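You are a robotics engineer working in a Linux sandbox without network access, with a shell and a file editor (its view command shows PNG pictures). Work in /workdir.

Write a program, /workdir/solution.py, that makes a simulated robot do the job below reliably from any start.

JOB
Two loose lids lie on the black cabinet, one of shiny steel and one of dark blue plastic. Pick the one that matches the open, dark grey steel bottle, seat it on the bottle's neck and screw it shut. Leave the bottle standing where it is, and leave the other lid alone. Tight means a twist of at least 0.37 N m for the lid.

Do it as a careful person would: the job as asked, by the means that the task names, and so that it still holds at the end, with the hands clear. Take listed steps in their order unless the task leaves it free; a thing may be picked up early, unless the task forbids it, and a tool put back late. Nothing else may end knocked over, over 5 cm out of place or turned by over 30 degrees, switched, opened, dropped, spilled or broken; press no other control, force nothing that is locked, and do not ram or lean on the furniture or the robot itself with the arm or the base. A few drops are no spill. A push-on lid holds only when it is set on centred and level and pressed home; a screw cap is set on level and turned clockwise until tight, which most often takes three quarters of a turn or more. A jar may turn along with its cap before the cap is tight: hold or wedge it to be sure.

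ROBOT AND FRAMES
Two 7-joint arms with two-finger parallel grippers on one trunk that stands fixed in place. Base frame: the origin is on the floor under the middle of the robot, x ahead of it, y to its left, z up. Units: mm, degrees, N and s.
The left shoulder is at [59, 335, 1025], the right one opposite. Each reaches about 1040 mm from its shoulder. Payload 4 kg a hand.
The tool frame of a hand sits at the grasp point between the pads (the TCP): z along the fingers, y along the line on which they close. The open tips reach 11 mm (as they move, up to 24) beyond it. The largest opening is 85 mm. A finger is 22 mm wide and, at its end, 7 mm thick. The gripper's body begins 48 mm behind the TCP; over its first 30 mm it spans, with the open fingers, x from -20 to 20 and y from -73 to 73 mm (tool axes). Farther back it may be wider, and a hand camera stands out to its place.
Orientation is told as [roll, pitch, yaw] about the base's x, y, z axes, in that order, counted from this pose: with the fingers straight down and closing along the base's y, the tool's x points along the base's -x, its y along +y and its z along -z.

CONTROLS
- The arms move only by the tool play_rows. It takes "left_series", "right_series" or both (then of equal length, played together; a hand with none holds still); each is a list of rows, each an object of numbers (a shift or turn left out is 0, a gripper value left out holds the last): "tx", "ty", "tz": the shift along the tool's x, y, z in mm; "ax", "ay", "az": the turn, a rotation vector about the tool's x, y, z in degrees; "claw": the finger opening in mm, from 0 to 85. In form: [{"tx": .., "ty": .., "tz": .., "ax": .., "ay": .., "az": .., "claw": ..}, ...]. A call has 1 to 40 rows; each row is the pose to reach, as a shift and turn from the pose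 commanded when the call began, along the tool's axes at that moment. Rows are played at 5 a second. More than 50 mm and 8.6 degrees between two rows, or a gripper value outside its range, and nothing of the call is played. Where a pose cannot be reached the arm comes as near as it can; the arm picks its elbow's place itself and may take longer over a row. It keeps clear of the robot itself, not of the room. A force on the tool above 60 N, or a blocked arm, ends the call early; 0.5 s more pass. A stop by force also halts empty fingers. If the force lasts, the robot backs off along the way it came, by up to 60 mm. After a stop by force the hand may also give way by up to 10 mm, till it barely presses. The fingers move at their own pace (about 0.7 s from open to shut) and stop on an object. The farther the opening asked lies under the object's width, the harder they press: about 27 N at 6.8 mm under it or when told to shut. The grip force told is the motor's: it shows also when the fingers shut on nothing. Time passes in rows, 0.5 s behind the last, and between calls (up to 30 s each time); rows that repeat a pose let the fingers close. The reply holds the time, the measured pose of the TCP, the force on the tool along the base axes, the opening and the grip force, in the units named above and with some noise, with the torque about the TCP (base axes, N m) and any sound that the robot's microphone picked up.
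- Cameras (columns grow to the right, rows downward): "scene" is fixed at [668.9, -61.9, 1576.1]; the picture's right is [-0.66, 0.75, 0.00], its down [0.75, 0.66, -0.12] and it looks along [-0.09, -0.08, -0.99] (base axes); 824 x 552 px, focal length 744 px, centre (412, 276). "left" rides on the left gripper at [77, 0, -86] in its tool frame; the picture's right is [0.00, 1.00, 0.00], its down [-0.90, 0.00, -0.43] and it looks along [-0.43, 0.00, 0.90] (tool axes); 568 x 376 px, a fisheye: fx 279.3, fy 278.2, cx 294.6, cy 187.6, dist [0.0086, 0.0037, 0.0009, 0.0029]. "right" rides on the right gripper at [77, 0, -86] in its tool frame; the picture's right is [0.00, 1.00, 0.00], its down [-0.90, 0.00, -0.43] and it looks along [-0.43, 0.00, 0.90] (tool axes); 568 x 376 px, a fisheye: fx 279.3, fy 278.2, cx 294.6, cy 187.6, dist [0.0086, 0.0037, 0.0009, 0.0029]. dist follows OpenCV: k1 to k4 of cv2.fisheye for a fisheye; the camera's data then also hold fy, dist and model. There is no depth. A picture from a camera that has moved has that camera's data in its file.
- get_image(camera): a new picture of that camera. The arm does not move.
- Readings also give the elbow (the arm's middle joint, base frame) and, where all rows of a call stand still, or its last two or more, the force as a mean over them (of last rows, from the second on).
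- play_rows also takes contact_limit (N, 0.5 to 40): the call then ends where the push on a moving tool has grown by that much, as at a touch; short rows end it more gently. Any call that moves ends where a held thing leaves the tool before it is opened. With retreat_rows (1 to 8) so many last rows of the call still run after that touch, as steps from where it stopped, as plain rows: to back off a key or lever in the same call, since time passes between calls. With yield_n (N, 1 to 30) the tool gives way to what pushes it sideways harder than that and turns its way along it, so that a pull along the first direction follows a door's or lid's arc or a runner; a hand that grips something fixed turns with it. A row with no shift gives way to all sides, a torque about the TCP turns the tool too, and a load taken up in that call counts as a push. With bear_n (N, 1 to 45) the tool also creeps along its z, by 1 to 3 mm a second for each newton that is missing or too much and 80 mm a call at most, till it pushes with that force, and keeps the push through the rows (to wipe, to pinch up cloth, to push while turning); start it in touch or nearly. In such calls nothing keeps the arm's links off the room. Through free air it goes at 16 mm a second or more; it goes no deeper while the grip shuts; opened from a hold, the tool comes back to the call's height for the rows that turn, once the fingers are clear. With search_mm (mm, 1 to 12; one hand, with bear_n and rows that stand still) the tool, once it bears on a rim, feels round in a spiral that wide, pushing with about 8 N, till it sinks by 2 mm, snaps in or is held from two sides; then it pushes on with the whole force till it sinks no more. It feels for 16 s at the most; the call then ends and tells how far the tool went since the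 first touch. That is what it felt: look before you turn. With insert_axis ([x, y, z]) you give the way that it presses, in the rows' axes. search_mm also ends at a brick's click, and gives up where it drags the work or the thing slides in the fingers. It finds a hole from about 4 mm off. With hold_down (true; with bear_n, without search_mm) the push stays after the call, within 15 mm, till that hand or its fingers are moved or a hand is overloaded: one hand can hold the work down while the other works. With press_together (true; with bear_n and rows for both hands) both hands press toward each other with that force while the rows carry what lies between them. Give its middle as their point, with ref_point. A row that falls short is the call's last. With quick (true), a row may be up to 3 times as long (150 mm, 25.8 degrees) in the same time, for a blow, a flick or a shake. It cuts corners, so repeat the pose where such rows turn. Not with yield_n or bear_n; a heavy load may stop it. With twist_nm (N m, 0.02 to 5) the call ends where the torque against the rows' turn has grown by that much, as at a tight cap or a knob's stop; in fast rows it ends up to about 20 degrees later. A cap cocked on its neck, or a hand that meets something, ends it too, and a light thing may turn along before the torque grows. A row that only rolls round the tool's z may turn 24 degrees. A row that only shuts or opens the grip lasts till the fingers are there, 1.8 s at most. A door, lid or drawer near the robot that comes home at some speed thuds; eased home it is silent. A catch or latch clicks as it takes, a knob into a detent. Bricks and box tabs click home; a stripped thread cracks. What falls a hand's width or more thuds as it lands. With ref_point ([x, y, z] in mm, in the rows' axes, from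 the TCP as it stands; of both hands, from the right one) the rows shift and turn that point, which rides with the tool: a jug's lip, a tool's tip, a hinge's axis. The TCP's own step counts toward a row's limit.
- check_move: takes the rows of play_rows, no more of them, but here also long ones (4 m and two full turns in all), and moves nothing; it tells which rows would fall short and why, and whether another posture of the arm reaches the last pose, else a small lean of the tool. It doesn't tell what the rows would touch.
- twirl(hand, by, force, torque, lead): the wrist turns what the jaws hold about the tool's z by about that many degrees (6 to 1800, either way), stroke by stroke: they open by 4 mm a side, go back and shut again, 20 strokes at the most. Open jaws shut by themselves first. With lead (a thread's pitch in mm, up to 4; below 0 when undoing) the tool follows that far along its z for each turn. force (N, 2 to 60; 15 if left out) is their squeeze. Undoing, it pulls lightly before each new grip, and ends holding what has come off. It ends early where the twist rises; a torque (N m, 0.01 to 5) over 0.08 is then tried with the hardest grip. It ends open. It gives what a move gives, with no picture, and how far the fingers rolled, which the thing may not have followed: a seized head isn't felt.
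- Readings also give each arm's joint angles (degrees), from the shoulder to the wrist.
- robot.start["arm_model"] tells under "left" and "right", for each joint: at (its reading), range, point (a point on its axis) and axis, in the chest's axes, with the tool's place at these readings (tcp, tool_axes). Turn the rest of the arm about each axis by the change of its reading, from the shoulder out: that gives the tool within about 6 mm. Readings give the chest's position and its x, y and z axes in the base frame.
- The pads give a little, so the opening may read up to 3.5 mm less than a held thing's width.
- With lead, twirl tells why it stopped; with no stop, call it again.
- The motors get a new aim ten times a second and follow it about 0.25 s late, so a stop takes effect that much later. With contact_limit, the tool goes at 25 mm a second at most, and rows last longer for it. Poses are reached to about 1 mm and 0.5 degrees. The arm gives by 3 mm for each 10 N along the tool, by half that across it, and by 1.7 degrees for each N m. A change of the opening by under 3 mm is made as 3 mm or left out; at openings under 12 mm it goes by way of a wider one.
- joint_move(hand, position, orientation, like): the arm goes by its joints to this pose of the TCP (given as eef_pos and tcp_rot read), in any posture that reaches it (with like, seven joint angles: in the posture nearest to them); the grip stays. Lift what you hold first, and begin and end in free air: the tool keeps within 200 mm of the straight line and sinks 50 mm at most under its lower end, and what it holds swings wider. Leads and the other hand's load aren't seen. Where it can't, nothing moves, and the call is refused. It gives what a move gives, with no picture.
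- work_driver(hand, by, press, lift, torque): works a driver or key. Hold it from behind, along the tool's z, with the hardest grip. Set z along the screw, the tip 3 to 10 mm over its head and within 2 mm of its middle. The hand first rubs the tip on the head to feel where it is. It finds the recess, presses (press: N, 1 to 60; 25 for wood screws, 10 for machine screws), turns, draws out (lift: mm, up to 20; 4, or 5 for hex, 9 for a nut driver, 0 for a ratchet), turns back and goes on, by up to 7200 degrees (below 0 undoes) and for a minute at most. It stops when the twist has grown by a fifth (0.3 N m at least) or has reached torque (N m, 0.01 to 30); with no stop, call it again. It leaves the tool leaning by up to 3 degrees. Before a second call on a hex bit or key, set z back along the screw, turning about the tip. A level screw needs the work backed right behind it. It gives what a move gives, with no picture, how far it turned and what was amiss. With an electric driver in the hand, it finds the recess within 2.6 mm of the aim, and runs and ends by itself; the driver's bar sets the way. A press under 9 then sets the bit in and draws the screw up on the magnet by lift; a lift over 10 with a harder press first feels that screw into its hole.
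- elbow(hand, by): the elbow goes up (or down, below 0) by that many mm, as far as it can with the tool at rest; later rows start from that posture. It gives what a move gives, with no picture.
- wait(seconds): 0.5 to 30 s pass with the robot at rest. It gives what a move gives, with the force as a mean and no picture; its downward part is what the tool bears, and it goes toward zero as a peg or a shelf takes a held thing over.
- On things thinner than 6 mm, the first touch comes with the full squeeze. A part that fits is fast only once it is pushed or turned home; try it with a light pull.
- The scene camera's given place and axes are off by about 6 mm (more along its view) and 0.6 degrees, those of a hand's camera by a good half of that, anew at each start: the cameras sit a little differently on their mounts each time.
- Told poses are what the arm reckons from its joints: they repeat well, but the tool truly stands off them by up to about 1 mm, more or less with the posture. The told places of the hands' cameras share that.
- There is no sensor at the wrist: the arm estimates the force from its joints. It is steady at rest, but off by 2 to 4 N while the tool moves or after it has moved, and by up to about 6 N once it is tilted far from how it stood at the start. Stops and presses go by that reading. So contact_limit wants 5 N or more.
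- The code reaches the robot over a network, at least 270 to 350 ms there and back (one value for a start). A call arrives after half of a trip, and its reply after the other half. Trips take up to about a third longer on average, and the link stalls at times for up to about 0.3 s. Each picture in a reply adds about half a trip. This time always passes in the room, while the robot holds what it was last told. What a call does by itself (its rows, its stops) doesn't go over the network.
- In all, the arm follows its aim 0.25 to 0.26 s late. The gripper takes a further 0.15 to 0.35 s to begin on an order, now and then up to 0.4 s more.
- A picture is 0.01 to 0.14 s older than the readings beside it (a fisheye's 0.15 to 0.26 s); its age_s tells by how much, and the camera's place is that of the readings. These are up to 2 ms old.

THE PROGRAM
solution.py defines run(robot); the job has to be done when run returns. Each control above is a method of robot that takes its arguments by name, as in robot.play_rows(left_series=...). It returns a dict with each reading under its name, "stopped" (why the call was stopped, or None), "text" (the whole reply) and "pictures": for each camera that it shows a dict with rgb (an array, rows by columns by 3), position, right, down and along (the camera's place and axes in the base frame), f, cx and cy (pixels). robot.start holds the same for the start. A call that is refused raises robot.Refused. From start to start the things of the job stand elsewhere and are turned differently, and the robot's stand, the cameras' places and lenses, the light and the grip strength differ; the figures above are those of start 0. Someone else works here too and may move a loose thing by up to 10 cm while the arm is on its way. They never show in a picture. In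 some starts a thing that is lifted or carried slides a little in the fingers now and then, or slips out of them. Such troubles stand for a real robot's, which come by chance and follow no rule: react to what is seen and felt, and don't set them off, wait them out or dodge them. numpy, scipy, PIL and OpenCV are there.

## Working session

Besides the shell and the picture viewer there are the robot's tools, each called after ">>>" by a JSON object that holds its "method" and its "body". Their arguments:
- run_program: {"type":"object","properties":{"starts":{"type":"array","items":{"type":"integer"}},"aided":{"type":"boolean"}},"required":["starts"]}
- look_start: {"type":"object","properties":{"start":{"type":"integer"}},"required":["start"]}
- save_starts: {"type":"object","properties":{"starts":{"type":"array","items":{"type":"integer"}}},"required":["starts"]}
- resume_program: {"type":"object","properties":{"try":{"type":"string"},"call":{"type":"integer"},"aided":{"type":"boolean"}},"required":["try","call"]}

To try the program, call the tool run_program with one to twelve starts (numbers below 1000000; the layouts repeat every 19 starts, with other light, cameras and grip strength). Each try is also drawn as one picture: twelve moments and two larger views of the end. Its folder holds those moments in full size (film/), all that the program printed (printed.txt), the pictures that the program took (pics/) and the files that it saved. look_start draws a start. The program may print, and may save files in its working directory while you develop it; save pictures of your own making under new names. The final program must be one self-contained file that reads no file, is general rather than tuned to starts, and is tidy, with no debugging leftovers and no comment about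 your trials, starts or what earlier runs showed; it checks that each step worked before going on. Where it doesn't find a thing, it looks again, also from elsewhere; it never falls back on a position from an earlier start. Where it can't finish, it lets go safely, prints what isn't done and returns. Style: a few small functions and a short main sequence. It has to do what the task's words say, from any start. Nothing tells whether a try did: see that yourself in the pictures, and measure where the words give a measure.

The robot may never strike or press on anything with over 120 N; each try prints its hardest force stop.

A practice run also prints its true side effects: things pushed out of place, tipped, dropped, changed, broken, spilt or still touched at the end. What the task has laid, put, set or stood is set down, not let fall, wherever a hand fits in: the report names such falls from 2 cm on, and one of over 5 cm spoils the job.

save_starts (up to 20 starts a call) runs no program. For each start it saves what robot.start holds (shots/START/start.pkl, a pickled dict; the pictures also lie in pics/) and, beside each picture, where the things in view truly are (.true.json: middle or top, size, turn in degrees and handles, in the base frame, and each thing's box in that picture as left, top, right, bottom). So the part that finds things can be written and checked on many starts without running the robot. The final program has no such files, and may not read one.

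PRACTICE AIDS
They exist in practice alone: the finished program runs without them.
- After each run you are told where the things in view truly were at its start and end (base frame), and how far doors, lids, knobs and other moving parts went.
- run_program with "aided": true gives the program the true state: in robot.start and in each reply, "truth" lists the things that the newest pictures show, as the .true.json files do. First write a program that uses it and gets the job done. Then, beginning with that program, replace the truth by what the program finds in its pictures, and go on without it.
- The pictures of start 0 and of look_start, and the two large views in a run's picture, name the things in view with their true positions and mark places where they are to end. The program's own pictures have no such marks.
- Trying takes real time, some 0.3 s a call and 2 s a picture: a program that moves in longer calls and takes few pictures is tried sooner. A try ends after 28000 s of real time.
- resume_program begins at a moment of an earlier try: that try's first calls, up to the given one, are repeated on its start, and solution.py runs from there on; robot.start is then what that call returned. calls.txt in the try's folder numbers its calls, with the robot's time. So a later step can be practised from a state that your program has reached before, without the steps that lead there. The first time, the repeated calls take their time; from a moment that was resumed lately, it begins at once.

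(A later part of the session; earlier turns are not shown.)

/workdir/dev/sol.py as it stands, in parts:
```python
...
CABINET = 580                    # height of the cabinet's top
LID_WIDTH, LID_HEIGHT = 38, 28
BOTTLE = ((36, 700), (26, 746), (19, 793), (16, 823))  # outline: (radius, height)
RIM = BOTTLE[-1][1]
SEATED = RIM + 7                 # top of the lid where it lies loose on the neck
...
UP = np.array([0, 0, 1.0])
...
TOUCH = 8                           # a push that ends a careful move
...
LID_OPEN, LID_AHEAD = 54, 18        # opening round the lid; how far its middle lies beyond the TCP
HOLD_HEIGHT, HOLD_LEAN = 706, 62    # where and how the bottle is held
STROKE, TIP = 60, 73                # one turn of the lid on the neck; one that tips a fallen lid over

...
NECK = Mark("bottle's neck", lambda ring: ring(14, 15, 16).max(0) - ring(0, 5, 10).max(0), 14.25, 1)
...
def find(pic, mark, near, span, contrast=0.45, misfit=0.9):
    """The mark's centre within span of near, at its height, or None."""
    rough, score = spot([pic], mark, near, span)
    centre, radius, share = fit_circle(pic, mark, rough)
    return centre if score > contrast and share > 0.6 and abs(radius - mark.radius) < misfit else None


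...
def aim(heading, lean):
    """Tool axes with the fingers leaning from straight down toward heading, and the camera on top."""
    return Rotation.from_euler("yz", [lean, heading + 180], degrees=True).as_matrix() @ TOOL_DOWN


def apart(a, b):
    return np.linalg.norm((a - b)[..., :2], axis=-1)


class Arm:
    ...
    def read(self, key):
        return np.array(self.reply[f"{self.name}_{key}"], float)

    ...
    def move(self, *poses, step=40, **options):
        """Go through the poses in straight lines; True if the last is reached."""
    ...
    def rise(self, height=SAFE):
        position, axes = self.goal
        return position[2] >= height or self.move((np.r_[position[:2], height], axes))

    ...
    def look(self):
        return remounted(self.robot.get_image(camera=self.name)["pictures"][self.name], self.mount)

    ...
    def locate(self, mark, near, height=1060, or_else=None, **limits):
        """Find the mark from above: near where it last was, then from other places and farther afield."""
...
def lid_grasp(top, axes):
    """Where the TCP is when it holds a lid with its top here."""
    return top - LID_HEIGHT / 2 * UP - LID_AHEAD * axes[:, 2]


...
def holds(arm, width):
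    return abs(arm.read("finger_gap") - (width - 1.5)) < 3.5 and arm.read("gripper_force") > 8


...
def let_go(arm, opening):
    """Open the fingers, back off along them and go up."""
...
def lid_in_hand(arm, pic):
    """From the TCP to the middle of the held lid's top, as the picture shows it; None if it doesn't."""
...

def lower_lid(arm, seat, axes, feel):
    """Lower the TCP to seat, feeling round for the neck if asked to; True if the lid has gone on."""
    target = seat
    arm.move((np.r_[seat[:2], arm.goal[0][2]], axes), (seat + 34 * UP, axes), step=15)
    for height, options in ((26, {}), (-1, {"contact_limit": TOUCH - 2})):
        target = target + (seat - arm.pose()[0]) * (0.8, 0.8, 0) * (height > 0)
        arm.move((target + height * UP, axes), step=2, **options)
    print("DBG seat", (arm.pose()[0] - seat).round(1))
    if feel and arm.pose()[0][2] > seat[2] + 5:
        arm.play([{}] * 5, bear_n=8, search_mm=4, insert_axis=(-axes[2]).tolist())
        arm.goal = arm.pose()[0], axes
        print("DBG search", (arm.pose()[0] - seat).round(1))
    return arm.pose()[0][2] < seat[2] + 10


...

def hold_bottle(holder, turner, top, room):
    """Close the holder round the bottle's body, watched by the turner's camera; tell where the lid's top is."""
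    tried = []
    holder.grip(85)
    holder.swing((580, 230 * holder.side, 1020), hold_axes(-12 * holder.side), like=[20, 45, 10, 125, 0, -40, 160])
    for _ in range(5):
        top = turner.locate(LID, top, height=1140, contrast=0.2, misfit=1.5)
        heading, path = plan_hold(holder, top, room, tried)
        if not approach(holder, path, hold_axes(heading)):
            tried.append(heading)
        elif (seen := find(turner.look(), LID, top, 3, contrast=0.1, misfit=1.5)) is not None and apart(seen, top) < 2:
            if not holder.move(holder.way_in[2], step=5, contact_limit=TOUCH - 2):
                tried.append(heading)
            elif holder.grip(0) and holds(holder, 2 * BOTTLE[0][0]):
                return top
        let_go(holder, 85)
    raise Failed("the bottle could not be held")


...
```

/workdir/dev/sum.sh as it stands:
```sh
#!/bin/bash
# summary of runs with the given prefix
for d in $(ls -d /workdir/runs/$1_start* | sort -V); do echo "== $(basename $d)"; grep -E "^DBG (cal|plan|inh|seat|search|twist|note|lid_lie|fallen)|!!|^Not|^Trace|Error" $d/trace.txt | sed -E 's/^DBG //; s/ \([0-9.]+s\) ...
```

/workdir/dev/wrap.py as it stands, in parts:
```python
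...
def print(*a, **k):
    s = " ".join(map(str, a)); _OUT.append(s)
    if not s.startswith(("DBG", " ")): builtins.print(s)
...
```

```bash
cd /workdir && cat > dev/exp_tilt.py <<'E'

def _run(robot):
    arm = Arm(robot, "left"); arm.mount = np.array([-2.19, 0.92, 4.61, -0.13, 0.18, -0.16])
    pic = arm.look()
    neck, offset = find(pic, NECK, np.array([731, -56, 823.]), 30), lid_in_hand(arm, pic)
    axes = arm.goal[1]; fwd = axes[:, 2] * (1, 1, 0); fwd /= np.linalg.norm(fwd); lat = np.cross(UP, fwd)
    edge = axes.T @ (offset - LID_HEIGHT * UP - 17 * fwd)
    print("neck", neck.round(1))
    def pose(at, back, height, tilt):
        t = Rotation.from_rotvec(-tilt * lat, degrees=True).as_matrix() @ axes
        return at - back * fwd + height * UP - t @ edge, t
    arm.move(pose(neck, 21, 20, 0))
    for a, b, c in [(0, 0, 0), (2.5, 0, 0), (-2.5, 0, 0), (0, 2.5, 0), (0, -2.5, 0), (2, 2, -1.5), (-2, -2, 1.5), (2, -2, 1.5), (-2, 2, -1.5), (0, 4, 0)]:
        at = neck + a * fwd + b * lat + c * UP
        arm.move(pose(at, 22, 8, 20), step=15)
        ok = arm.move(pose(at, 22, -4, 20), pose(at, 15, -4, 20), pose(at, 15, -4, 0), pose(at, 17, -10, 0), step=2, contact_limit=6)
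        e = arm.pose()[0] - pose(at, 17, -10, 0)[0]
        print(f"({a},{b},{c}) {ok} end({e@fwd:.1f},{e@lat:.1f},{e[2]:.1f})", arm.read('wrist_force'), (arm.reply['stopped'] or '')[:20])
        arm.look()
        arm.move((np.r_[arm.goal[0][:2], pose(neck, 21, 15, 0)[0][2]], axes), step=5)
        arm.move(pose(neck, 87, 42, 0))
        pic = arm.look(); neck, offset = find(pic, NECK, neck, 30), lid_in_hand(arm, pic)
        edge = axes.T @ (offset - LID_HEIGHT * UP - 17 * fwd)
        arm.move(pose(neck, 21, 20, 0))
E
cat dev/sol.py dev/wrap.py dev/exp_tilt.py > solution.py; sed -n 39,43p runs/017_start0/calls.txt
```

```text
39 74.0 s play_rows
40 77.6 s play_rows
41 79.3 s play_rows
42 79.6 s get_image
43 82.0 s play_rows
```

>>> {"method": "resume_program", "body": {"try": "017_start0", "call": 41, "aided": true}}

```text
start 0: the program ran to its end; ended at 226 s after 72 calls; force stops 0; side effects: flask/cap is still touched; picture: runs/023_start0/film.png
truly, at the start (base frame, mm): steel bottle middle [731.0, -56.0, 701.0], turned -174.0 degrees; leather camera bag flap middle [598.0, 223.0, 784.0], turned to 41.8 degrees (shut 0.0, open 120.0); filament printer power switch middle [520.0, -449.0, 741.0], turned to -0.0 degrees (shut 0.0, open 36.0); filament printer home button middle [498.0, -483.0, 737.0], slid to -0.0 (shut 0.0, open 2.0); leather camera bag middle [598.0, 223.0, 655.0], turned -43.0 degrees; lid middle [792.0, 170.0, 741.0], turned -45.0 degrees; filament printer load button middle [476.0, -505.0, 737.0], slid to -0.0 (shut 0.0, open 2.0); camera bag strap middle [525.0, 154.0, 604.0]; filament printer unload button middle [454.0, -527.0, 737.0], slid to -0.0 (shut 0.0, open 2.0); print head middle [716.0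, -573.0, 990.0], slid to 0.0 (shut 0.0, open 240.0); printer second feed tube middle [636.0, -615.0, 1096.0]; filament printer file button middle [432.0, -549.0, 737.0], slid to -0.0 (shut 0.0, open 2.0); printer feed tube middle [646.0, -619.0, 1125.0]; air conditioner louver middle [945.0, 280.0, 1055.0], slid to 0.0 (shut 0.0, open 30.0); filament printer print button middle [410.0, -571.0, 737.0], slid to -0.0 (shut 0.0, open 2.0)
truly, at the end (base frame, mm): steel bottle middle [731.0, -56.0, 702.0], turned -174.0 degrees; lid middle [729.0, -56.0, 857.0], turned -55.0 degrees; lid middle [792.0, 170.0, 741.0], turned -45.0 degrees; spray bottle trigger middle [869.0, -296.0, 800.0], turned to -0.0 degrees (shut 0.0, open 20.0); lid middle [788.0, -131.0, 586.0], turned -45.0 degrees; leather camera bag flap middle [598.0, 223.0, 784.0], turned to 41.8 degrees (shut 0.0, open 120.0); spray bottle middle [842.0, -283.0, 712.0], turned 155.0 degrees; rubbing alcohol bottle middle [792.0, 170.0, 663.0], turned -45.0 degrees; grease tub middle [898.0, -77.0, 605.0], turned -45.0 degrees; small glass jar middle [921.0, 56.0, 634.0], turned -45.0 degrees; small glass jar middle [965.0, 11.0, 634.0], turned -45.0 degrees; filament printer power switch middle [520.0, -449.0, 741.0], turned to -0.0 degrees (shut 0.0, open 36.0); printer second feed tube middle [636.0, -615.0, 1096.0]; filament printer home button middle [498.0, -483.0, 737.0], slid to -0.0 (shut 0.0, open 2.0); filament printer load button middle [476.0, -505.0, 737.0], slid to -0.0 (shut 0.0, open 2.0); leather camera bag middle [598.0, 223.0, 655.0], turned -43.0 degrees
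truly, parts that move: leather camera bag flap turns from 0 (shut) to 120 (open) degrees: 41.8 at the start, 41.8 to 41.8 on the way, 41.8 at the end; filament printer power switch turns from 0 (shut) to 36 (open) degrees: -0 at the start, -0 to -0 on the way, -0 at the end; filament printer home button slides from 0 (shut) to 2 (open) mm: -0 at the start, -0 to -0 on the way, -0 at the end; filament printer load button slides from 0 (shut) to 2 (open) mm: -0 at the start, -0 to -0 on the way, -0 at the end; filament printer unload button slides from 0 (shut) to 2 (open) mm: -0 at the start, -0 to -0 on the way, -0 at the end; print head slides from 0 (shut) to 240 (open) mm: 0 at the start, 0 to 0 on the way, 0 at the end; filament printer file button slides from 0 (shut) to 2 (open) mm: -0 at the start, -0 to -0 on the way, -0 at the end; air conditioner louver slides from 0 (shut) to 30 (open) mm: 0 at the start, 0 to 0 on the way, 0 at the end
neck [731.  -54.3 823. ]
(0,0,0) True end(-1.2,0.7,-0.5) [ 0.5 -0.1  0.4] 
(2.5,0,0) True end(-0.4,0.8,-0.6) [-0.2  0.3  1.5] 
(-2.5,0,0) True end(0.1,0.9,0.5) [-0.2  0.8  0.6] 
(0,2.5,0) True end(-0.1,0.5,-0.3) [-0.4 -0.1  1.1] 
(0,-2.5,0) True end(0.6,-0.2,-0.4) [0.7 0.8 0.6] 
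(2,2,-1.5) True end(-1.1,-0.2,-0.3) [-1.6  1.3  1.1] 
(-2,-2,1.5) True end(0.0,1.0,-0.7) [0.4 1.  0.8] 
(2,-2,1.5) True end(-1.0,1.0,-0.0) [ 0.5 -0.1  0.6] 
(-2,2,-1.5) False end(3.2,0.2,11.5) [-0.8 -0.5  3. ] stopped in row 19 (l
(0,4,0) False end(3.4,0.2,11.0) [-0.4  0.9  2.4] stopped in row 19 (l
```

```bash
cd /workdir && grep -E "pic[0-9]|inhand|!!" runs/023_start0/trace.txt | cut -c1-220
```

```text
    1 _run/look pic0 ste[731, -56, 701]y-174t0 lid[671, -20, 879]y-54t0
DBG inhand [0.4 1.1 0.1] 18.61 0.78
    5 _run/look pic1 ste[731, -56, 701]y-174t0 lid[731, -55, 826]y-55t0
    8 _run/look pic2 ste[731, -56, 701]y-174t0 lid[672, -22, 878]y-55t0
DBG inhand [ 0.3  0.7 -0.4] 18.53 0.78
   12 _run/look pic3 ste[733, -56, 702]y-174t1 lid[734, -56, 827]y-55t0
   15 _run/look pic4 ste[733, -56, 702]y-174t1 lid[671, -20, 878]y-55t0
DBG inhand [ 0.5  0.4 -0.9] 18.45 0.78
   19 _run/look pic5 ste[732, -56, 702]y-174t0 lid[733, -54, 828]y-55t0
   22 _run/look pic6 ste[731, -56, 702]y-174t0 lid[675, -21, 879]y-55t0
DBG inhand [ 0.4  0.5 -0.4] 18.53 0.75
   26 _run/look pic7 ste[732, -55, 702]y-174t1 lid[734, -52, 827]y-55t0
   29 _run/look pic8 ste[731, -56, 702]y-174t0 lid[672, -20, 878]y-55t0
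DBG inhand [ 0.2  0.4 -0.9] 18.45 0.75
   33 _run/look pic9 ste[731, -57, 702]y-174t0 lid[730, -59, 827]y-54t0
   36 _run/look pic10 ste[731, -57, 702]y-174t0 lid[671, -21, 879]y-54t0
DBG inhand [ 0.2  0.5 -0.9] 18.45 0.76
   40 _run/look pic11 ste[732, -56, 702]y-174t0 lid[733, -56, 826]y-54t0
   43 _run/look pic12 ste[732, -56, 702]y-174t0 lid[671, -23, 879]y-54t0
DBG inhand [ 0.   0.1 -0.9] 18.45 0.78
   47 _run/look pic13 ste[731, -56, 701]y-174t0 lid[731, -56, 829]y-54t0
   50 _run/look pic14 ste[731, -56, 701]y-174t0 lid[672, -21, 879]y-54t0
DBG inhand [ 0.3  0.8 -1.3] 18.37 0.76
   54 _run/look pic15 ste[731, -56, 702]y-174t0 lid[732, -57, 830]y-55t0
   57 _run/look pic16 ste[731, -56, 702]y-174t0 lid[671, -22, 880]y-55t0
DBG inhand [ 0.6  0.7 -0.9] 18.45 0.78
   60 206s _run/move l p[724.7, -48.6, 853.5] r[0.0, 30.4, 149.8] F[-0.8, -0.5, 3.0] g36.8/27.0 q[15, 57, -31, 66, 44, 36, -27] !! ["stopped in row 19 (left hand): the force on the tool changed by as much as was asked; t
   61 _run/look pic17 ste[734, -57, 702]y-174t1 lid[734, -54, 837]y-55t1
   64 _run/look pic18 ste[731, -56, 702]y-174t0 lid[671, -22, 879]y-55t0
DBG inhand [-0.1 -0.4 -0.4] 18.53 0.79
   67 220s _run/move l p[728.1, -47.7, 854.0] r[0.3, 30.7, 149.9] F[-0.4, 0.9, 2.4] g36.8/26.1 q[12, 59, -39, 66, 52, 38, -31] !! ["stopped in row 19 (left hand): the force on the tool changed by as much as was asked; th
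   68 _run/look pic19 ste[736, -58, 702]y-174t2 lid[737, -54, 838]y-55t1
   71 _run/look pic20 ste[731, -56, 702]y-174t0 lid[672, -22, 879]y-55t0
DBG inhand [ 0.6  1.  -0.9] 18.45 0.75
```

```bash
cd /workdir && python - <<'E'
s=open('dev/sol.py').read()
a=s.index("def lower_lid("); b=s.index("def hold_bottle(")
s=s[:a]+'''def lower_lid(arm, neck, offset, heading, lean, depth=LID_HEIGHT + RIM - SEATED):
    """Hook the lid's near edge over the neck, level the lid and lower it; True if it comes to rest on the thread."""
    def pose(back, height, tilt):
        axes = aim(heading, lean + tilt)
        return neck - (LID_BORE / 2 + back) * ahead + height * UP - axes @ edge, axes

    ahead = aim(heading, 0)[:, 0]
    edge = aim(heading, lean).T @ (offset - LID_HEIGHT * UP - LID_BORE / 2 * ahead)
    arm.move(pose(7, 30, HOOK), pose(7, 6, HOOK), step=12)
    neck = neck + 0.7 * (arm.goal[0] - arm.pose()[0])
    levelling = [pose(-2, -5, tilt) for tilt in np.linspace(HOOK, 0, 5)]
    if not arm.move(pose(7, -5, HOOK), *levelling, pose(0, -12, 0), step=2.5, contact_limit=TOUCH - 2):
        return False
    if depth is None: return True
    touched = not arm.move(pose(0, -depth - 7, 0), step=2, contact_limit=TOUCH - 2)
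    print("DBG seat", touched, (arm.pose()[0] - pose(0, -depth, 0)[0]).round(1))
    return touched


def seat_lid(arm, lean, neck):
    """Set the held lid on the neck and let go of it, unless it is lost or won't go on; tell where the neck was."""
    asides = [0, 2, -2]
    for _ in range(6):
        heading = arm.heading(neck)
        ahead, aside = aim(heading, 0).T[:2]
        hover = lid_grasp(neck + 70 * UP, aim(heading, lean)) - 70 * ahead
        if not (asides and holds(arm, LID_WIDTH) and arm.rise(hover[2])):
            break
        arm.move((hover, aim(heading, lean)), step=25)
        pic = arm.look()
        offset = lid_in_hand(arm, pic)
        if offset is None or not holds(arm, LID_WIDTH):
            break
        seen = find(pic, NECK, neck, 130)
        if seen is None:
            neck = arm.locate(NECK, neck)
        elif apart(seen, neck) > 10:
            neck = seen
        elif lower_lid(arm, seen + asides.pop(0) * aside, offset, heading, lean):
            let_go(arm, LID_OPEN)
    return neck


'''+s[b:]
s=s.replace("LID_WIDTH, LID_HEIGHT = 38, 28","LID_WIDTH, LID_BORE, LID_HEIGHT = 38, 34, 28")
s=s.replace("STROKE, TIP = 60, 73 ","HOOK = 24                           # tilt at which the lid's edge is hooked over the neck\nSTROKE, TIP = 60, 73 ")
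open('dev/sol.py','w').write(s)
E
cat > dev/exp_tilt.py <<'E'

def _run(robot):
    arm = Arm(robot, "left"); arm.mount = np.array([-2.19, 0.92, 4.61, -0.13, 0.18, -0.16])
    neck = np.array([731, -56, 823.]); heading = arm.heading(neck); lean = 30
    fwd, lat = aim(heading, 0).T[:2]; lat = -lat
    hover = lid_grasp(neck + 70 * UP, aim(heading, lean)) - 70 * fwd
    tests = [(-2, 2, -1.5), (0, 3.5, 0), (0, -3.5, 0), (3.5, 0, 0), (-3.5, 0, 0), (2, 2.5, 1.5), (-2, -2.5, 1.5), (2, -2.5, -1.5), (-2, 2.5, 1.5), (0, 0, 0)]
    for a, b, c in tests:
        arm.move((hover, aim(heading, lean)), step=25)
        pic = arm.look(); neck, offset = find(pic, NECK, neck, 30), lid_in_hand(arm, pic)
        last = (a, b, c) == tests[-1]
        ok = lower_lid(arm, neck + a * fwd + b * lat + c * UP, offset, heading, lean, 21 if last else None)
        print(f"({a},{b},{c}) {ok}", arm.read('wrist_force'), (arm.reply['stopped'] or '')[:20])
        arm.look()
        if not last: arm.move((np.r_[arm.goal[0][:2], hover[2]], arm.goal[1]), step=8)
    let_go(arm, LID_OPEN); arm.look()
E
cat dev/sol.py dev/wrap.py dev/exp_tilt.py > solution.py
```

```text
(no output)
```

>>> {"method": "resume_program", "body": {"try": "017_start0", "call": 41, "aided": true}}

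```text
start 0: the program ran to its end; ended at 212 s after 63 calls; force stops 0; side effects: none; picture: runs/024_start0/film.png
truly, at the start (base frame, mm): steel bottle middle [731.0, -56.0, 701.0], turned -174.0 degrees; leather camera bag flap middle [598.0, 223.0, 784.0], turned to 41.8 degrees (shut 0.0, open 120.0); filament printer power switch middle [520.0, -449.0, 741.0], turned to -0.0 degrees (shut 0.0, open 36.0); filament printer home button middle [498.0, -483.0, 737.0], slid to -0.0 (shut 0.0, open 2.0); leather camera bag middle [598.0, 223.0, 655.0], turned -43.0 degrees; lid middle [792.0, 170.0, 741.0], turned -45.0 degrees; filament printer load button middle [476.0, -505.0, 737.0], slid to -0.0 (shut 0.0, open 2.0); camera bag strap middle [525.0, 154.0, 604.0]; filament printer unload button middle [454.0, -527.0, 737.0], slid to -0.0 (shut 0.0, open 2.0); print head middle [716.0, -573.0, 990.0], slid to 0.0 (shut 0.0, open 240.0); printer second feed tube middle [636.0, -615.0, 1096.0]; filament printer file button middle [432.0, -549.0, 737.0], slid to -0.0 (shut 0.0, open 2.0); printer feed tube middle [646.0, -619.0, 1125.0]; air conditioner louver middle [945.0, 280.0, 1055.0], slid to 0.0 (shut 0.0, open 30.0); filament printer print button middle [410.0, -571.0, 737.0], slid to -0.0 (shut 0.0, open 2.0)
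truly, at the end (base frame, mm): steel bottle middle [732.0, -58.0, 701.0], turned -174.0 degrees; lid middle [732.0, -58.0, 815.0], turned -55.0 degrees; lid middle [792.0, 170.0, 741.0], turned -45.0 degrees; spray bottle trigger middle [869.0, -296.0, 800.0], turned to -0.0 degrees (shut 0.0, open 20.0); leather camera bag flap middle [598.0, 223.0, 784.0], turned to 41.8 degrees (shut 0.0, open 120.0); lid middle [788.0, -131.0, 586.0], turned -45.0 degrees; spray bottle middle [842.0, -283.0, 712.0], turned 155.0 degrees; filament printer power switch middle [520.0, -449.0, 741.0], turned to -0.0 degrees (shut 0.0, open 36.0); printer second feed tube middle [636.0, -615.0, 1096.0]; rubbing alcohol bottle middle [792.0, 170.0, 663.0], turned -45.0 degrees; filament printer home button middle [498.0, -483.0, 737.0], slid to -0.0 (shut 0.0, open 2.0); filament printer load button middle [476.0, -505.0, 737.0], slid to -0.0 (shut 0.0, open 2.0); grease tub middle [898.0, -77.0, 605.0], turned -45.0 degrees; filament printer unload button middle [454.0, -527.0, 737.0], slid to -0.0 (shut 0.0, open 2.0); small glass jar middle [921.0, 56.0, 634.0], turned -45.0 degrees; filament printer file button middle [432.0, -549.0, 737.0], slid to -0.0 (shut 0.0, open 2.0)
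truly, parts that move: leather camera bag flap turns from 0 (shut) to 120 (open) degrees: 41.8 at the start, 41.8 to 41.8 on the way, 41.8 at the end; filament printer power switch turns from 0 (shut) to 36 (open) degrees: -0 at the start, -0 to -0 on the way, -0 at the end; filament printer home button slides from 0 (shut) to 2 (open) mm: -0 at the start, -0 to -0 on the way, -0 at the end; filament printer load button slides from 0 (shut) to 2 (open) mm: -0 at the start, -0 to -0 on the way, -0 at the end; filament printer unload button slides from 0 (shut) to 2 (open) mm: -0 at the start, -0 to -0 on the way, -0 at the end; print head slides from 0 (shut) to 240 (open) mm: 0 at the start, 0 to 0 on the way, 0 at the end; filament printer file button slides from 0 (shut) to 2 (open) mm: -0 at the start, -0 to -0 on the way, -0 at the end; air conditioner louver slides from 0 (shut) to 30 (open) mm: 0 at the start, 0 to 0 on the way, 0 at the end
(-2,2,-1.5) False [0.4 0.7 1.5] stopped in row 18 (l
(0,3.5,0) True [-0.4  0.6  1. ] 
(0,-3.5,0) True [-0.9  1.6  1.3] 
(3.5,0,0) True [-1.2  0.8  0.7] 
(-3.5,0,0) True [0.5 2.1 0.6] 
(2,2.5,1.5) True [0.1 1.4 0.8] 
(-2,-2.5,1.5) False [-0.4  1.5  0.8] stopped in row 20 (l
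(2,-2.5,-1.5) True [0.1 0.4 1.2] 
(-2,2.5,1.5) True [0.1 0.8 1. ] 
(0,0,0) True [1.2 0.9 0.4] stopped in row 9 (le
```

```bash
cd /workdir && grep -E "pic[0-9]|seat|!!" runs/024_start0/trace.txt | cut -c1-200
```

```text
    2 _run/look pic0 ste[731, -56, 701]y-174t0 lid[672, -21, 879]y-55t0
    4 88s _run/lower_lid/move l p[721.8, -48.4, 852.4] r[-0.2, 33.9, 149.5] F[0.4, 0.7, 1.5] g36.8/26.9 q[25, 52, -9, 72, 16, 22, -11] !! ["stopped in row 18 (left hand): the force on the tool changed
    5 _run/look pic1 ste[733, -57, 702]y-174t1 lid[732, -55, 837]y-55t4
    8 _run/look pic2 ste[731, -56, 702]y-174t0 lid[672, -21, 879]y-54t0
   11 _run/look pic3 ste[732, -55, 702]y-174t1 lid[734, -53, 826]y-55t0
   14 _run/look pic4 ste[731, -56, 702]y-174t0 lid[672, -21, 876]y-55t0
   17 _run/look pic5 ste[731, -57, 702]y-174t0 lid[730, -59, 825]y-55t0
   20 _run/look pic6 ste[731, -56, 702]y-174t0 lid[671, -21, 878]y-55t0
   23 _run/look pic7 ste[733, -57, 702]y-174t1 lid[735, -57, 826]y-55t0
   26 _run/look pic8 ste[731, -56, 702]y-174t0 lid[672, -21, 878]y-55t0
   29 _run/look pic9 ste[730, -55, 702]y-174t1 lid[729, -53, 825]y-54t0
   32 _run/look pic10 ste[731, -56, 702]y-174t0 lid[672, -22, 878]y-54t0
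   35 _run/look pic11 ste[732, -55, 702]y-174t1 lid[734, -54, 826]y-55t0
   38 _run/look pic12 ste[731, -57, 702]y-174t0 lid[671, -21, 878]y-55t0
   40 164s _run/lower_lid/move l p[722.6, -52.4, 853.0] r[0.2, 29.9, 149.9] F[-0.4, 1.5, 0.8] g36.8/26.1 q[17, 57, -29, 66, 40, 36, -25] !! ["stopped in row 20 (left hand): the force on the tool chang
   41 _run/look pic13 ste[731, -56, 701]y-174t0 lid[731, -58, 837]y-55t0
   44 _run/look pic14 ste[731, -56, 701]y-174t0 lid[672, -23, 878]y-55t0
   47 _run/look pic15 ste[731, -57, 702]y-174t0 lid[732, -59, 823]y-55t0
   50 _run/look pic16 ste[731, -57, 702]y-174t0 lid[672, -24, 879]y-55t0
   53 _run/look pic17 ste[731, -56, 702]y-174t0 lid[731, -55, 827]y-55t1
   56 _run/look pic18 ste[731, -56, 702]y-174t0 lid[672, -24, 878]y-55t0
   59 208s _run/lower_lid/move l p[723.2, -51.2, 832.5] r[0.3, 30.2, 149.9] F[1.2, 0.9, 0.4] g36.8/26.8 q[48, 60, 42, 68, 122, -39, -143] !! ["stopped in row 9 (left hand): the force on the tool chang
DBG seat True [ 0.9 -1.4 -0.1]
   60 _run/look pic19 ste[732, -57, 702]y-174t0 lid[731, -56, 816]y-55t0
   63 _run/look pic20 ste[732, -58, 701]y-174t0 lid[732, -58, 815]y-55t0
```

```bash
cd /workdir && python - <<'E'
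s=open('dev/sol.py').read()
s=s.replace("def lower_lid(arm, neck, offset, heading, lean, depth=LID_HEIGHT + RIM - SEATED):","def lower_lid(arm, neck, offset, heading, lean):")
s=s.replace("pose(-2, -5, tilt)","pose(-4, -5, tilt)")
s=s.replace("    if depth is None: return True\n","    depth = LID_HEIGHT + RIM - SEATED\n")
open('dev/sol.py','w').write(s)
E
cat dev/sol.py dev/wrap.py > solution.py
```

```text
(no output)
```

>>> {"method": "run_program", "body": {"starts": [6,8,10,13,14], "aided": true}}

```text
start 6: the program ran to its end; ended at 373 s after 188 calls; force stops 0; side effects: camera bag flap was changed; picture: runs/025_start6/film.png
truly, at the start (base frame, mm): steel bottle middle [814.0, 89.0, 701.0], turned 95.0 degrees; leather camera bag flap middle [598.0, 294.0, 784.0], turned to 41.8 degrees (shut 0.0, open 120.0); leather camera bag middle [598.0, 294.0, 655.0], turned -43.0 degrees; filament printer power switch middle [520.0, -378.0, 741.0], turned to -0.0 degrees (shut 0.0, open 36.0); camera bag strap middle [525.0, 224.0, 604.0]; lid middle [792.0, 241.0, 741.0], turned -45.0 degrees; earbud middle [538.0, 649.0, 779.0], turned -73.0 degrees
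truly, at the end (base frame, mm): steel bottle middle [814.0, 89.0, 701.0], turned 95.0 degrees; air conditioner louver middle [945.0, 351.0, 1055.0], slid to 0.0 (shut 0.0, open 30.0); air conditioner warmer button middle [1074.0, 236.0, 921.0], slid to -0.0 (shut 0.0, open 2.0); print head middle [716.0, -502.0, 990.0], slid to 0.0 (shut 0.0, open 240.0); lid middle [792.0, 241.0, 741.0], turned -45.0 degrees; air conditioner cooler button middle [1074.0, 236.0, 887.0], slid to -0.0 (shut 0.0, open 2.0); filament printer power switch middle [520.0, -378.0, 741.0], turned to -0.0 degrees (shut 0.0, open 36.0); printer second feed tube middle [635.0, -545.0, 1096.0]; air conditioner mode button middle [1074.0, 236.0, 853.0], slid to -0.0 (shut 0.0, open 2.0); printer feed tube middle [646.0, -548.0, 1125.0]; filament printer home button middle [498.0, -413.0, 737.0], slid to -0.0 (shut 0.0, open 2.0); glass of soil middle [1090.0, 140.0, 818.0], turned -45.0 degrees; air conditioner power button middle [1074.0, 236.0, 819.0], slid to -0.0 (shut 0.0, open 2.0); printer print head cable middle [669.0, -559.0, 1130.0]; spray bottle trigger middle [869.0, -225.0, 800.0], turned to -0.0 degrees (shut 0.0, open 20.0); filament printer load button middle [476.0, -435.0, 737.0], slid to -0.0 (shut 0.0, open 2.0)
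truly, parts that move: leather camera bag flap turns from 0 (shut) to 120 (open) degrees: 41.8 at the start, -0 to 41.8 on the way, -0 at the end; filament printer power switch turns from 0 (shut) to 36 (open) degrees: -0 at the start, -0 to -0 on the way, -0 at the end; filament printer load button slides from 0 (shut) to 2 (open) mm: -0 at the start, -0 to -0 on the way, -0 at the end; filament printer home button slides from 0 (shut) to 2 (open) mm: -0 at the start, -0 to -0 on the way, -0 at the end; filament printer unload button slides from 0 (shut) to 2 (open) mm: -0 at the start, -0 to -0 on the way, -0 at the end; filament printer file button slides from 0 (shut) to 2 (open) mm: -0 at the start, -0 to -0 on the way, -0 at the end; filament printer print button slides from 0 (shut) to 2 (open) mm: -0 at the start, -0 to -0 on the way, -0 at the end; print head slides from 0 (shut) to 240 (open) mm: 0 at the start, 0 to 0 on the way, 0 at the end
Not done, the bottle is not shut tight: there is no free way to hold the bottle.

start 8: the program ran to its end; ended at 188 s after 96 calls; force stops 0; side effects: none; picture: runs/025_start8/film.png
truly, at the start (base frame, mm): steel bottle middle [709.0, -51.0, 701.0], turned 78.0 degrees; leather camera bag flap middle [598.0, 223.0, 784.0], turned to 41.8 degrees (shut 0.0, open 120.0); leather camera bag middle [598.0, 223.0, 655.0], turned -43.0 degrees; filament printer power switch middle [520.0, -449.0, 741.0], turned to -0.0 degrees (shut 0.0, open 36.0); lid middle [792.0, 170.0, 741.0], turned -45.0 degrees; camera bag strap middle [525.0, 154.0, 604.0]; filament printer home button middle [498.0, -483.0, 737.0], slid to -0.0 (shut 0.0, open 2.0); filament printer load button middle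 [476.0, -505.0, 737.0], slid to -0.0 (shut 0.0, open 2.0); filament printer unload button middle [454.0, -527.0, 737.0], slid to -0.0 (shut 0.0, open 2.0); print head middle [716.0, -573.0, 990.0], slid to -0.0 (shut 0.0, open 240.0); filament printer file button middle [432.0, -549.0, 737.0], slid to -0.0 (shut 0.0, open 2.0); rubbing alcohol bottle middle [792.0, 170.0, 663.0], turned -45.0 degrees; lid middle [628.0, -8.0, 594.0], turned -45.0 degrees; filament printer print button middle [410.0, -571.0, 737.0], slid to -0.0 (shut 0.0, open 2.0); spray bottle trigger middle [869.0, -296.0, 800.0], turned to -0.0 degrees (shut 0.0, open 20.0); build plate middle [548.0, -618.0, 784.0], turned -135.0 degrees
truly, at the end (base frame, mm): steel bottle middle [708.0, -51.0, 701.0], turned 73.0 degrees; lid middle [708.0, -51.0, 812.0], turned 30.0 degrees; spray bottle trigger middle [869.0, -296.0, 800.0], turned to -0.0 degrees (shut 0.0, open 20.0); leather camera bag flap middle [598.0, 223.0, 784.0], turned to 41.8 degrees (shut 0.0, open 120.0); lid middle [792.0, 170.0, 741.0], turned -45.0 degrees; spray bottle middle [842.0, -283.0, 712.0], turned 155.0 degrees; lid middle [784.0, -135.0, 586.0], turned -45.0 degrees; air conditioner louver middle [945.0, 280.0, 1055.0], slid to 0.0 (shut 0.0, open 30.0); rubbing alcohol bottle middle [792.0, 170.0, 663.0], turned -45.0 degrees; grease tub middle [898.0, -77.0, 605.0], turned -45.0 degrees; leather camera bag middle [598.0, 223.0, 655.0], turned -43.0 degrees; camera bag strap middle [525.0, 154.0, 604.0]; filament printer power switch middle [520.0, -449.0, 741.0], turned to -0.0 degrees (shut 0.0, open 36.0); small glass jar middle [921.0, 56.0, 634.0], turned -45.0 degrees; air conditioner warmer button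 middle [1074.0, 166.0, 921.0], slid to -0.0 (shut 0.0, open 2.0); air conditioner cooler button middle [1074.0, 166.0, 887.0], slid to -0.0 (shut 0.0, open 2.0)
truly, parts that move: leather camera bag flap turns from 0 (shut) to 120 (open) degrees: 41.8 at the start, 41.8 to 41.8 on the way, 41.8 at the end; filament printer power switch turns from 0 (shut) to 36 (open) degrees: -0 at the start, -0 to -0 on the way, -0 at the end; filament printer home button slides from 0 (shut) to 2 (open) mm: -0 at the start, -0 to -0 on the way, -0 at the end; filament printer load button slides from 0 (shut) to 2 (open) mm: -0 at the start, -0 to -0 on the way, -0 at the end; filament printer unload button slides from 0 (shut) to 2 (open) mm: -0 at the start, -0 to -0 on the way, -0 at the end; print head slides from 0 (shut) to 240 (open) mm: -0 at the start, -0 to -0 on the way, -0 at the end; filament printer file button slides from 0 (shut) to 2 (open) mm: -0 at the start, -0 to -0 on the way, -0 at the end; filament printer print button slides from 0 (shut) to 2 (open) mm: -0 at the start, -0 to -0 on the way, -0 at the end
Done: the lid is screwed tight.

start 10: the program ran to its end; ended at 241 s after 112 calls; force stops 0; side effects: none; picture: runs/025_start10/film.png
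truly, at the start (base frame, mm): steel bottle middle [796.0, -60.0, 701.0], turned 33.0 degrees; filament printer power switch middle [520.0, -449.0, 741.0], turned to -0.0 degrees (shut 0.0, open 36.0); filament printer home button middle [498.0, -483.0, 737.0], slid to -0.0 (shut 0.0, open 2.0); print head middle [716.0, -573.0, 990.0], slid to 0.0 (shut 0.0, open 240.0); filament printer load button middle [476.0, -505.0, 737.0], slid to -0.0 (shut 0.0, open 2.0); filament printer unload button middle [454.0, -527.0, 737.0], slid to -0.0 (shut 0.0, open 2.0); leather camera bag flap middle [598.0, 223.0, 784.0], turned to 41.8 degrees (shut 0.0, open 120.0); printer second feed tube middle [636.0, -615.0, 1096.0]; filament printer file button middle [432.0, -549.0, 737.0], slid to -0.0 (shut 0.0, open 2.0); build plate middle [548.0, -618.0, 784.0], turned -135.0 degrees; heated bed middle [555.0, -625.0, 777.0], slid to 0.0 (shut 0.0, open 170.0); filament printer print button middle [410.0, -571.0, 737.0], slid to -0.0 (shut 0.0, open 2.0); spray bottle trigger middle [869.0, -296.0, 800.0], turned to -0.0 degrees (shut 0.0, open 20.0); filament printer stop button middle [388.0, -593.0, 737.0], slid to -0.0 (shut 0.0, open 2.0); printer gantry middle [627.0, -735.0, 993.0], slid to 0.1 (shut 0.0, open 139.0); spray bottle middle [842.0, -283.0, 712.0], turned 155.0 degrees
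truly, at the end (base frame, mm): steel bottle middle [795.0, -59.0, 701.0], turned 35.0 degrees; lid middle [795.0, -59.0, 812.0], turned 56.0 degrees; spray bottle trigger middle [869.0, -296.0, 800.0], turned to -0.0 degrees (shut 0.0, open 20.0); lid middle [792.0, 170.0, 741.0], turned -45.0 degrees; spray bottle middle [842.0, -283.0, 712.0], turned 155.0 degrees; lid middle [793.0, -184.0, 586.0], turned -45.0 degrees; air conditioner louver middle [945.0, 280.0, 1055.0], slid to 0.0 (shut 0.0, open 30.0); leather camera bag flap middle [598.0, 223.0, 784.0], turned to 41.8 degrees (shut 0.0, open 120.0); grease tub middle [898.0, -77.0, 605.0], turned -45.0 degrees; air conditioner warmer button middle [1074.0, 166.0, 921.0], slid to -0.0 (shut 0.0, open 2.0); air conditioner cooler button middle [1074.0, 166.0, 887.0], slid to -0.0 (shut 0.0, open 2.0); filament spool middle [989.0, -338.0, 790.0], turned -172.0 degrees; small glass jar middle [921.0, 56.0, 634.0], turned -45.0 degrees; rubbing alcohol bottle middle [792.0, 170.0, 663.0], turned -45.0 degrees; glass of soil middle [1090.0, 70.0, 818.0], turned -45.0 degrees; small glass jar middle [965.0, 11.0, 634.0], turned -45.0 degrees
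truly, parts that move: filament printer power switch turns from 0 (shut) to 36 (open) degrees: -0 at the start, -0 to -0 on the way, -0 at the end; filament printer home button slides from 0 (shut) to 2 (open) mm: -0 at the start, -0 to -0 on the way, -0 at the end; print head slides from 0 (shut) to 240 (open) mm: 0 at the start, 0 to 0 on the way, 0 at the end; filament printer load button slides from 0 (shut) to 2 (open) mm: -0 at the start, -0 to -0 on the way, -0 at the end; filament printer unload button slides from 0 (shut) to 2 (open) mm: -0 at the start, -0 to -0 on the way, -0 at the end; leather camera bag flap turns from 0 (shut) to 120 (open) degrees: 41.8 at the start, 41.8 to 41.8 on the way, 41.8 at the end; filament printer file button slides from 0 (shut) to 2 (open) mm: -0 at the start, -0 to -0 on the way, -0 at the end; heated bed slides from 0 (shut) to 170 (open) mm: 0 at the start, 0 to 0 on the way, 0 at the end
Done: the lid is screwed tight.

start 13: the program ran to its end; ended at 187 s after 96 calls; force stops 0; side effects: none; picture: runs/025_start13/film.png
truly, at the start (base frame, mm): steel bottle middle [689.0, -92.0, 701.0], turned -137.0 degrees; leather camera bag flap middle [598.0, 223.0, 784.0], turned to 41.8 degrees (shut 0.0, open 120.0); filament printer power switch middle [520.0, -449.0, 741.0], turned to -0.0 degrees (shut 0.0, open 36.0); filament printer home button middle [498.0, -483.0, 737.0], slid to -0.0 (shut 0.0, open 2.0); spray bottle trigger middle [869.0, -296.0, 800.0], turned to -0.0 degrees (shut 0.0, open 20.0); filament printer load button middle [476.0, -505.0, 737.0], slid to -0.0 (shut 0.0, open 2.0); print head middle [716.0, -573.0, 990.0], slid to 0.0 (shut 0.0, open 240.0);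 filament printer unload button middle [454.0, -527.0, 737.0], slid to -0.0 (shut 0.0, open 2.0); leather camera bag middle [598.0, 223.0, 655.0], turned -43.0 degrees; lid middle [792.0, 170.0, 741.0], turned -45.0 degrees; spray bottle middle [842.0, -283.0, 712.0], turned 155.0 degrees; filament printer file button middle [432.0, -549.0, 737.0], slid to -0.0 (shut 0.0, open 2.0); camera bag strap middle [525.0, 154.0, 604.0]; build plate middle [548.0, -618.0, 784.0], turned -135.0 degrees; heated bed middle [555.0, -625.0, 777.0], slid to 0.0 (shut 0.0, open 170.0); filament printer print button middle [410.0, -571.0, 737.0], slid to -0.0 (shut 0.0, open 2.0)
truly, at the end (base frame, mm): steel bottle middle [689.0, -91.0, 701.0], turned -145.0 degrees; lid middle [689.0, -91.0, 812.0], turned 51.0 degrees; leather camera bag flap middle [598.0, 223.0, 784.0], turned to 41.8 degrees (shut 0.0, open 120.0); lid middle [792.0, 170.0, 741.0], turned -45.0 degrees; spray bottle trigger middle [869.0, -296.0, 800.0], turned to -0.0 degrees (shut 0.0, open 20.0); lid middle [785.0, -134.0, 586.0], turned -45.0 degrees; rubbing alcohol bottle middle [792.0, 170.0, 663.0], turned -45.0 degrees; leather camera bag middle [598.0, 223.0, 655.0], turned -43.0 degrees; spray bottle middle [842.0, -283.0, 712.0], turned 155.0 degrees; camera bag strap middle [525.0, 154.0, 604.0]; grease tub middle [898.0, -77.0, 605.0], turned -45.0 degrees; small glass jar middle [921.0, 56.0, 634.0], turned -45.0 degrees
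truly, parts that move: leather camera bag flap turns from 0 (shut) to 120 (open) degrees: 41.8 at the start, 41.8 to 41.8 on the way, 41.8 at the end; filament printer power switch turns from 0 (shut) to 36 (open) degrees: -0 at the start, -0 to -0 on the way, -0 at the end; filament printer home button slides from 0 (shut) to 2 (open) mm: -0 at the start, -0 to -0 on the way, -0 at the end; spray bottle trigger turns from 0 (shut) to 20 (open) degrees: -0 at the start, -0 to -0 on the way, -0 at the end; filament printer load button slides from 0 (shut) to 2 (open) mm: -0 at the start, -0 to -0 on the way, -0 at the end; print head slides from 0 (shut) to 240 (open) mm: 0 at the start, 0 to 0 on the way, 0 at the end; filament printer unload button slides from 0 (shut) to 2 (open) mm: -0 at the start, -0 to -0 on the way, -0 at the end; filament printer file button slides from 0 (shut) to 2 (open) mm: -0 at the start, -0 to -0 on the way, -0 at the end
Done: the lid is screwed tight.

start 14: the program ran to its end; ended at 196 s after 96 calls; force stops 0; side effects: none; picture: runs/025_start14/film.png
truly, at the start (base frame, mm): steel bottle middle [802.0, -4.0, 701.0], turned -112.0 degrees; leather camera bag flap middle [598.0, 223.0, 784.0], turned to 41.8 degrees (shut 0.0, open 120.0); filament printer power switch middle [520.0, -449.0, 741.0], turned to -0.0 degrees (shut 0.0, open 36.0); leather camera bag middle [598.0, 223.0, 655.0], turned -43.0 degrees; lid middle [792.0, 170.0, 741.0], turned -45.0 degrees; filament printer home button middle [498.0, -483.0, 737.0], slid to -0.0 (shut 0.0, open 2.0); camera bag strap middle [525.0, 154.0, 604.0]; filament printer load button middle [476.0, -505.0, 737.0], slid to -0.0 (shut 0.0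, open 2.0); filament printer unload button middle [454.0, -527.0, 737.0], slid to -0.0 (shut 0.0, open 2.0); print head middle [716.0, -573.0, 990.0], slid to 0.0 (shut 0.0, open 240.0); spray bottle trigger middle [869.0, -296.0, 800.0], turned to -0.0 degrees (shut 0.0, open 20.0); filament printer file button middle [432.0, -549.0, 737.0], slid to -0.0 (shut 0.0, open 2.0); printer second feed tube middle [636.0, -615.0, 1096.0]; rubbing alcohol bottle middle [792.0, 170.0, 663.0], turned -45.0 degrees; air conditioner louver middle [945.0, 280.0, 1055.0], slid to 0.0 (shut 0.0, open 30.0)
truly, at the end (base frame, mm): steel bottle middle [802.0, -4.0, 701.0], turned -111.0 degrees; lid middle [802.0, -4.0, 812.0], turned 56.0 degrees; lid middle [792.0, 170.0, 741.0], turned -45.0 degrees; air conditioner louver middle [945.0, 280.0, 1055.0], slid to 0.0 (shut 0.0, open 30.0); spray bottle trigger middle [869.0, -296.0, 800.0], turned to -0.0 degrees (shut 0.0, open 20.0); leather camera bag flap middle [598.0, 223.0, 784.0], turned to 41.8 degrees (shut 0.0, open 120.0); air conditioner warmer button middle [1074.0, 166.0, 921.0], slid to -0.0 (shut 0.0, open 2.0); air conditioner cooler button middle [1074.0, 166.0, 887.0], slid to -0.0 (shut 0.0, open 2.0); rubbing alcohol bottle middle [792.0, 170.0, 663.0], turned -45.0 degrees; spray bottle middle [842.0, -283.0, 712.0], turned 155.0 degrees; air conditioner mode button middle [1074.0, 166.0, 853.0], slid to -0.0 (shut 0.0, open 2.0); small glass jar middle [921.0, 56.0, 634.0], turned -45.0 degrees; grease tub middle [898.0, -77.0, 605.0], turned -45.0 degrees; glass of soil middle [1090.0, 70.0, 818.0], turned -45.0 degrees; lid middle [796.0, -188.0, 586.0], turned -45.0 degrees; small glass jar middle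 [965.0, 11.0, 634.0], turned -45.0 degrees
truly, parts that move: leather camera bag flap turns from 0 (shut) to 120 (open) degrees: 41.8 at the start, 41.8 to 41.8 on the way, 41.8 at the end; filament printer power switch turns from 0 (shut) to 36 (open) degrees: -0 at the start, -0 to -0 on the way, -0 at the end; filament printer home button slides from 0 (shut) to 2 (open) mm: -0 at the start, -0 to -0 on the way, -0 at the end; filament printer load button slides from 0 (shut) to 2 (open) mm: -0 at the start, -0 to -0 on the way, -0 at the end; filament printer unload button slides from 0 (shut) to 2 (open) mm: -0 at the start, -0 to -0 on the way, -0 at the end; print head slides from 0 (shut) to 240 (open) mm: 0 at the start, 0 to 0 on the way, 0 at the end; spray bottle trigger turns from 0 (shut) to 20 (open) degrees: -0 at the start, -0 to -0 on the way, -0 at the end; filament printer file button slides from 0 (shut) to 2 (open) mm: -0 at the start, -0 to -0 on the way, -0 at the end
Done: the lid is screwed tight.
```

```bash
cd /workdir; bash dev/sum.sh 025 130
```

```text
== 025_start6
calibrate [11, 8] [ 3.15 0.53 -7.48 -0.27 0.27 -0.17]
plan_pick lid[642.3 12.5 608. ] axis None neck[814.6 91.2 823. ] heading -29 lean 30
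lid_lie [641.9 11.3 608. ] up True axis None
 44 82s bring_lid/seat_lid/move l p[715.8, 93.6, 894.6] !! ['heard: thud, thud', 'stopped in row 5 (left hand): the held thing lef
inhand [-1.5 -3.3 16.1] 21.44 0.33
plan_pick lid[714.2 22. 608. ] axis None neck[814.3 91.8 823. ] heading -26 lean 30
lid_lie [714.2 21. 608. ] up False axis -84
plan_pick lid[715.2 27.4 608. ] axis -84 neck[814.5 91.3 823. ] heading 5 lean 30
lid_lie [715.2 21.4 608. ] up False axis -86
plan_tip 36 spots, [696. 15. 608.] heading -27 first 0
 71 142s bring_lid/set_upright/set_down/rise/move l p[702.9, 21.8, 930.0] !! ['heard: thud', 'stopped in row 8 (left hand): the he
lid_lie None
fallen [670. 135. 608.] 0.43
plan_pick lid[669.5 135.4 608. ] axis None neck[814.3 91.3 823. ] heading 42 lean 40
lid_lie [668.1 130.6 608. ] up False axis None
plan_pick lid[668.2 131.4 608. ] axis None neck[814.7 90.5 823. ] heading 62 lean 31
plan_pick lid[667.9 131.2 608. ] axis None neck[814.5 91.6 823. ] heading 21 lean 40
lid_lie [668. 130.5 608. ] up False axis None
plan_pick lid[669.3 131.4 608. ] axis None neck[815. 91.3 823. ] heading 2 lean 41
lid_lie [667.9 130.3 608. ] up False axis None
plan_pick lid[667.7 131.3 608. ] axis None neck[814.5 91.2 823. ] heading -19 lean 20
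 160 320s bring_lid/pick_lid/approach/move l p[637.0, 134.7, 667.4] !! ['heard: click']
lid_lie [667.8 130.6 608. ] up False axis None
plan_tip 36 spots, [696. 15. 608.] heading -27 first 0
 167 338s bring_lid/set_upright/set_down/approach/move l p[667.1, 27.8, 876.5] !! ['heard: thud', 'stopped in row 2 (left hand): t
lid_lie None
Not done, the bottle is not shut tight: there is no free way to hold the bottle.
== 025_start8
calibrate [11, 8] [-0.89 0.2 0.57 -0.26 0.53 0.01]
plan_pick lid[627.3 -6.5 608. ] axis None neck[709.7 -50.3 823. ] heading -21 lean 40
lid_lie [627.3 -7.4 608. ] up True axis None
inhand [ 1. 0.4 -0.4] 18.53 0.96
 48 90s bring_lid/seat_lid/lower_lid/move l p[698.3, -45.1, 829.8] !! ["stopped in row 9 (left hand): the force on the tool change
seat True [-0. -0.5 -0.1]
plan_hold top[708.6 -50.7 830. ] heading 29
twists [-0. 0.01 -0.01 -0.01 0.65 0.58] lean 20
== 025_start10
calibrate [11, 8] [-0.51 4.01 -0.3 0.22 -0.15 0.19]
plan_pick lid[636.6 -55.6 608. ] axis None neck[794.8 -58.4 823. ] heading -34 lean 38
lid_lie [636. -55.9 608. ] up True axis None
 42 92s bring_lid/pick_lid/move l p[627.0, -49.5, 638.8] !! ['stopped in row 3 (left hand): the held thing left the tool; the comm
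plan_pick lid[637.6 -56.3 608. ] axis None neck[795.3 -58.7 823. ] heading -34 lean 38
lid_lie [637.2 -56.2 608. ] up True axis None
inhand [ 1. -0.2 -0.9] 18.45 0.9
 64 142s bring_lid/seat_lid/lower_lid/move l p[784.6, -53.9, 829.8] !! ["stopped in row 9 (left hand): the force on the tool chang
seat True [ 0.3 -0.5 -1.2]
plan_hold top[794.2 -59.6 830. ] heading 26
twists [0.05 0.05 0.09 0.12 0.71 0.76] lean 33
== 025_start13
calibrate [10, 9] [ 4.54 -0.45 -0.1 0.06 -0.18 0.11]
plan_pick lid[630.7 -6.3 608. ] axis None neck[689.7 -92.1 823. ] heading 10 lean 30
lid_lie [629.5 -6.9 608. ] up True axis None
inhand [ 0.1 -0.3 0.1] 18.61 0.79
 48 88s bring_lid/seat_lid/lower_lid/move r p[681.6, -94.4, 831.0] !! ["stopped in row 9 (right hand): the force on the tool chang
seat True [ 0.5 0.5 -0.8]
plan_hold top[690.3 -91.9 830. ] heading -39
twists [ 0.09 -0.05 0.05 0. 0.95 0.82] lean 20
== 025_start14
calibrate [11, 8] [-1.86 -1.62 -5.16 -0.02 0.08 0.16]
plan_pick lid[641.2 -61.3 608. ] axis None neck[802.5 -3.9 823. ] heading -34 lean 35
lid_lie [641.2 -61. 608. ] up True axis None
inhand [-0.2 -0.5 -0.4] 18.53 0.78
 48 97s bring_lid/seat_lid/lower_lid/move l p[793.7, -0.2, 830.5] !! ["stopped in row 9 (left hand): the force on the tool changed
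seat True [ 0.5 -0.6 0.2]
plan_hold top[803. -4.8 830. ] heading 29
twists [0.02 0.1 0.02 0.03 0.96 0.74] lean 29
```

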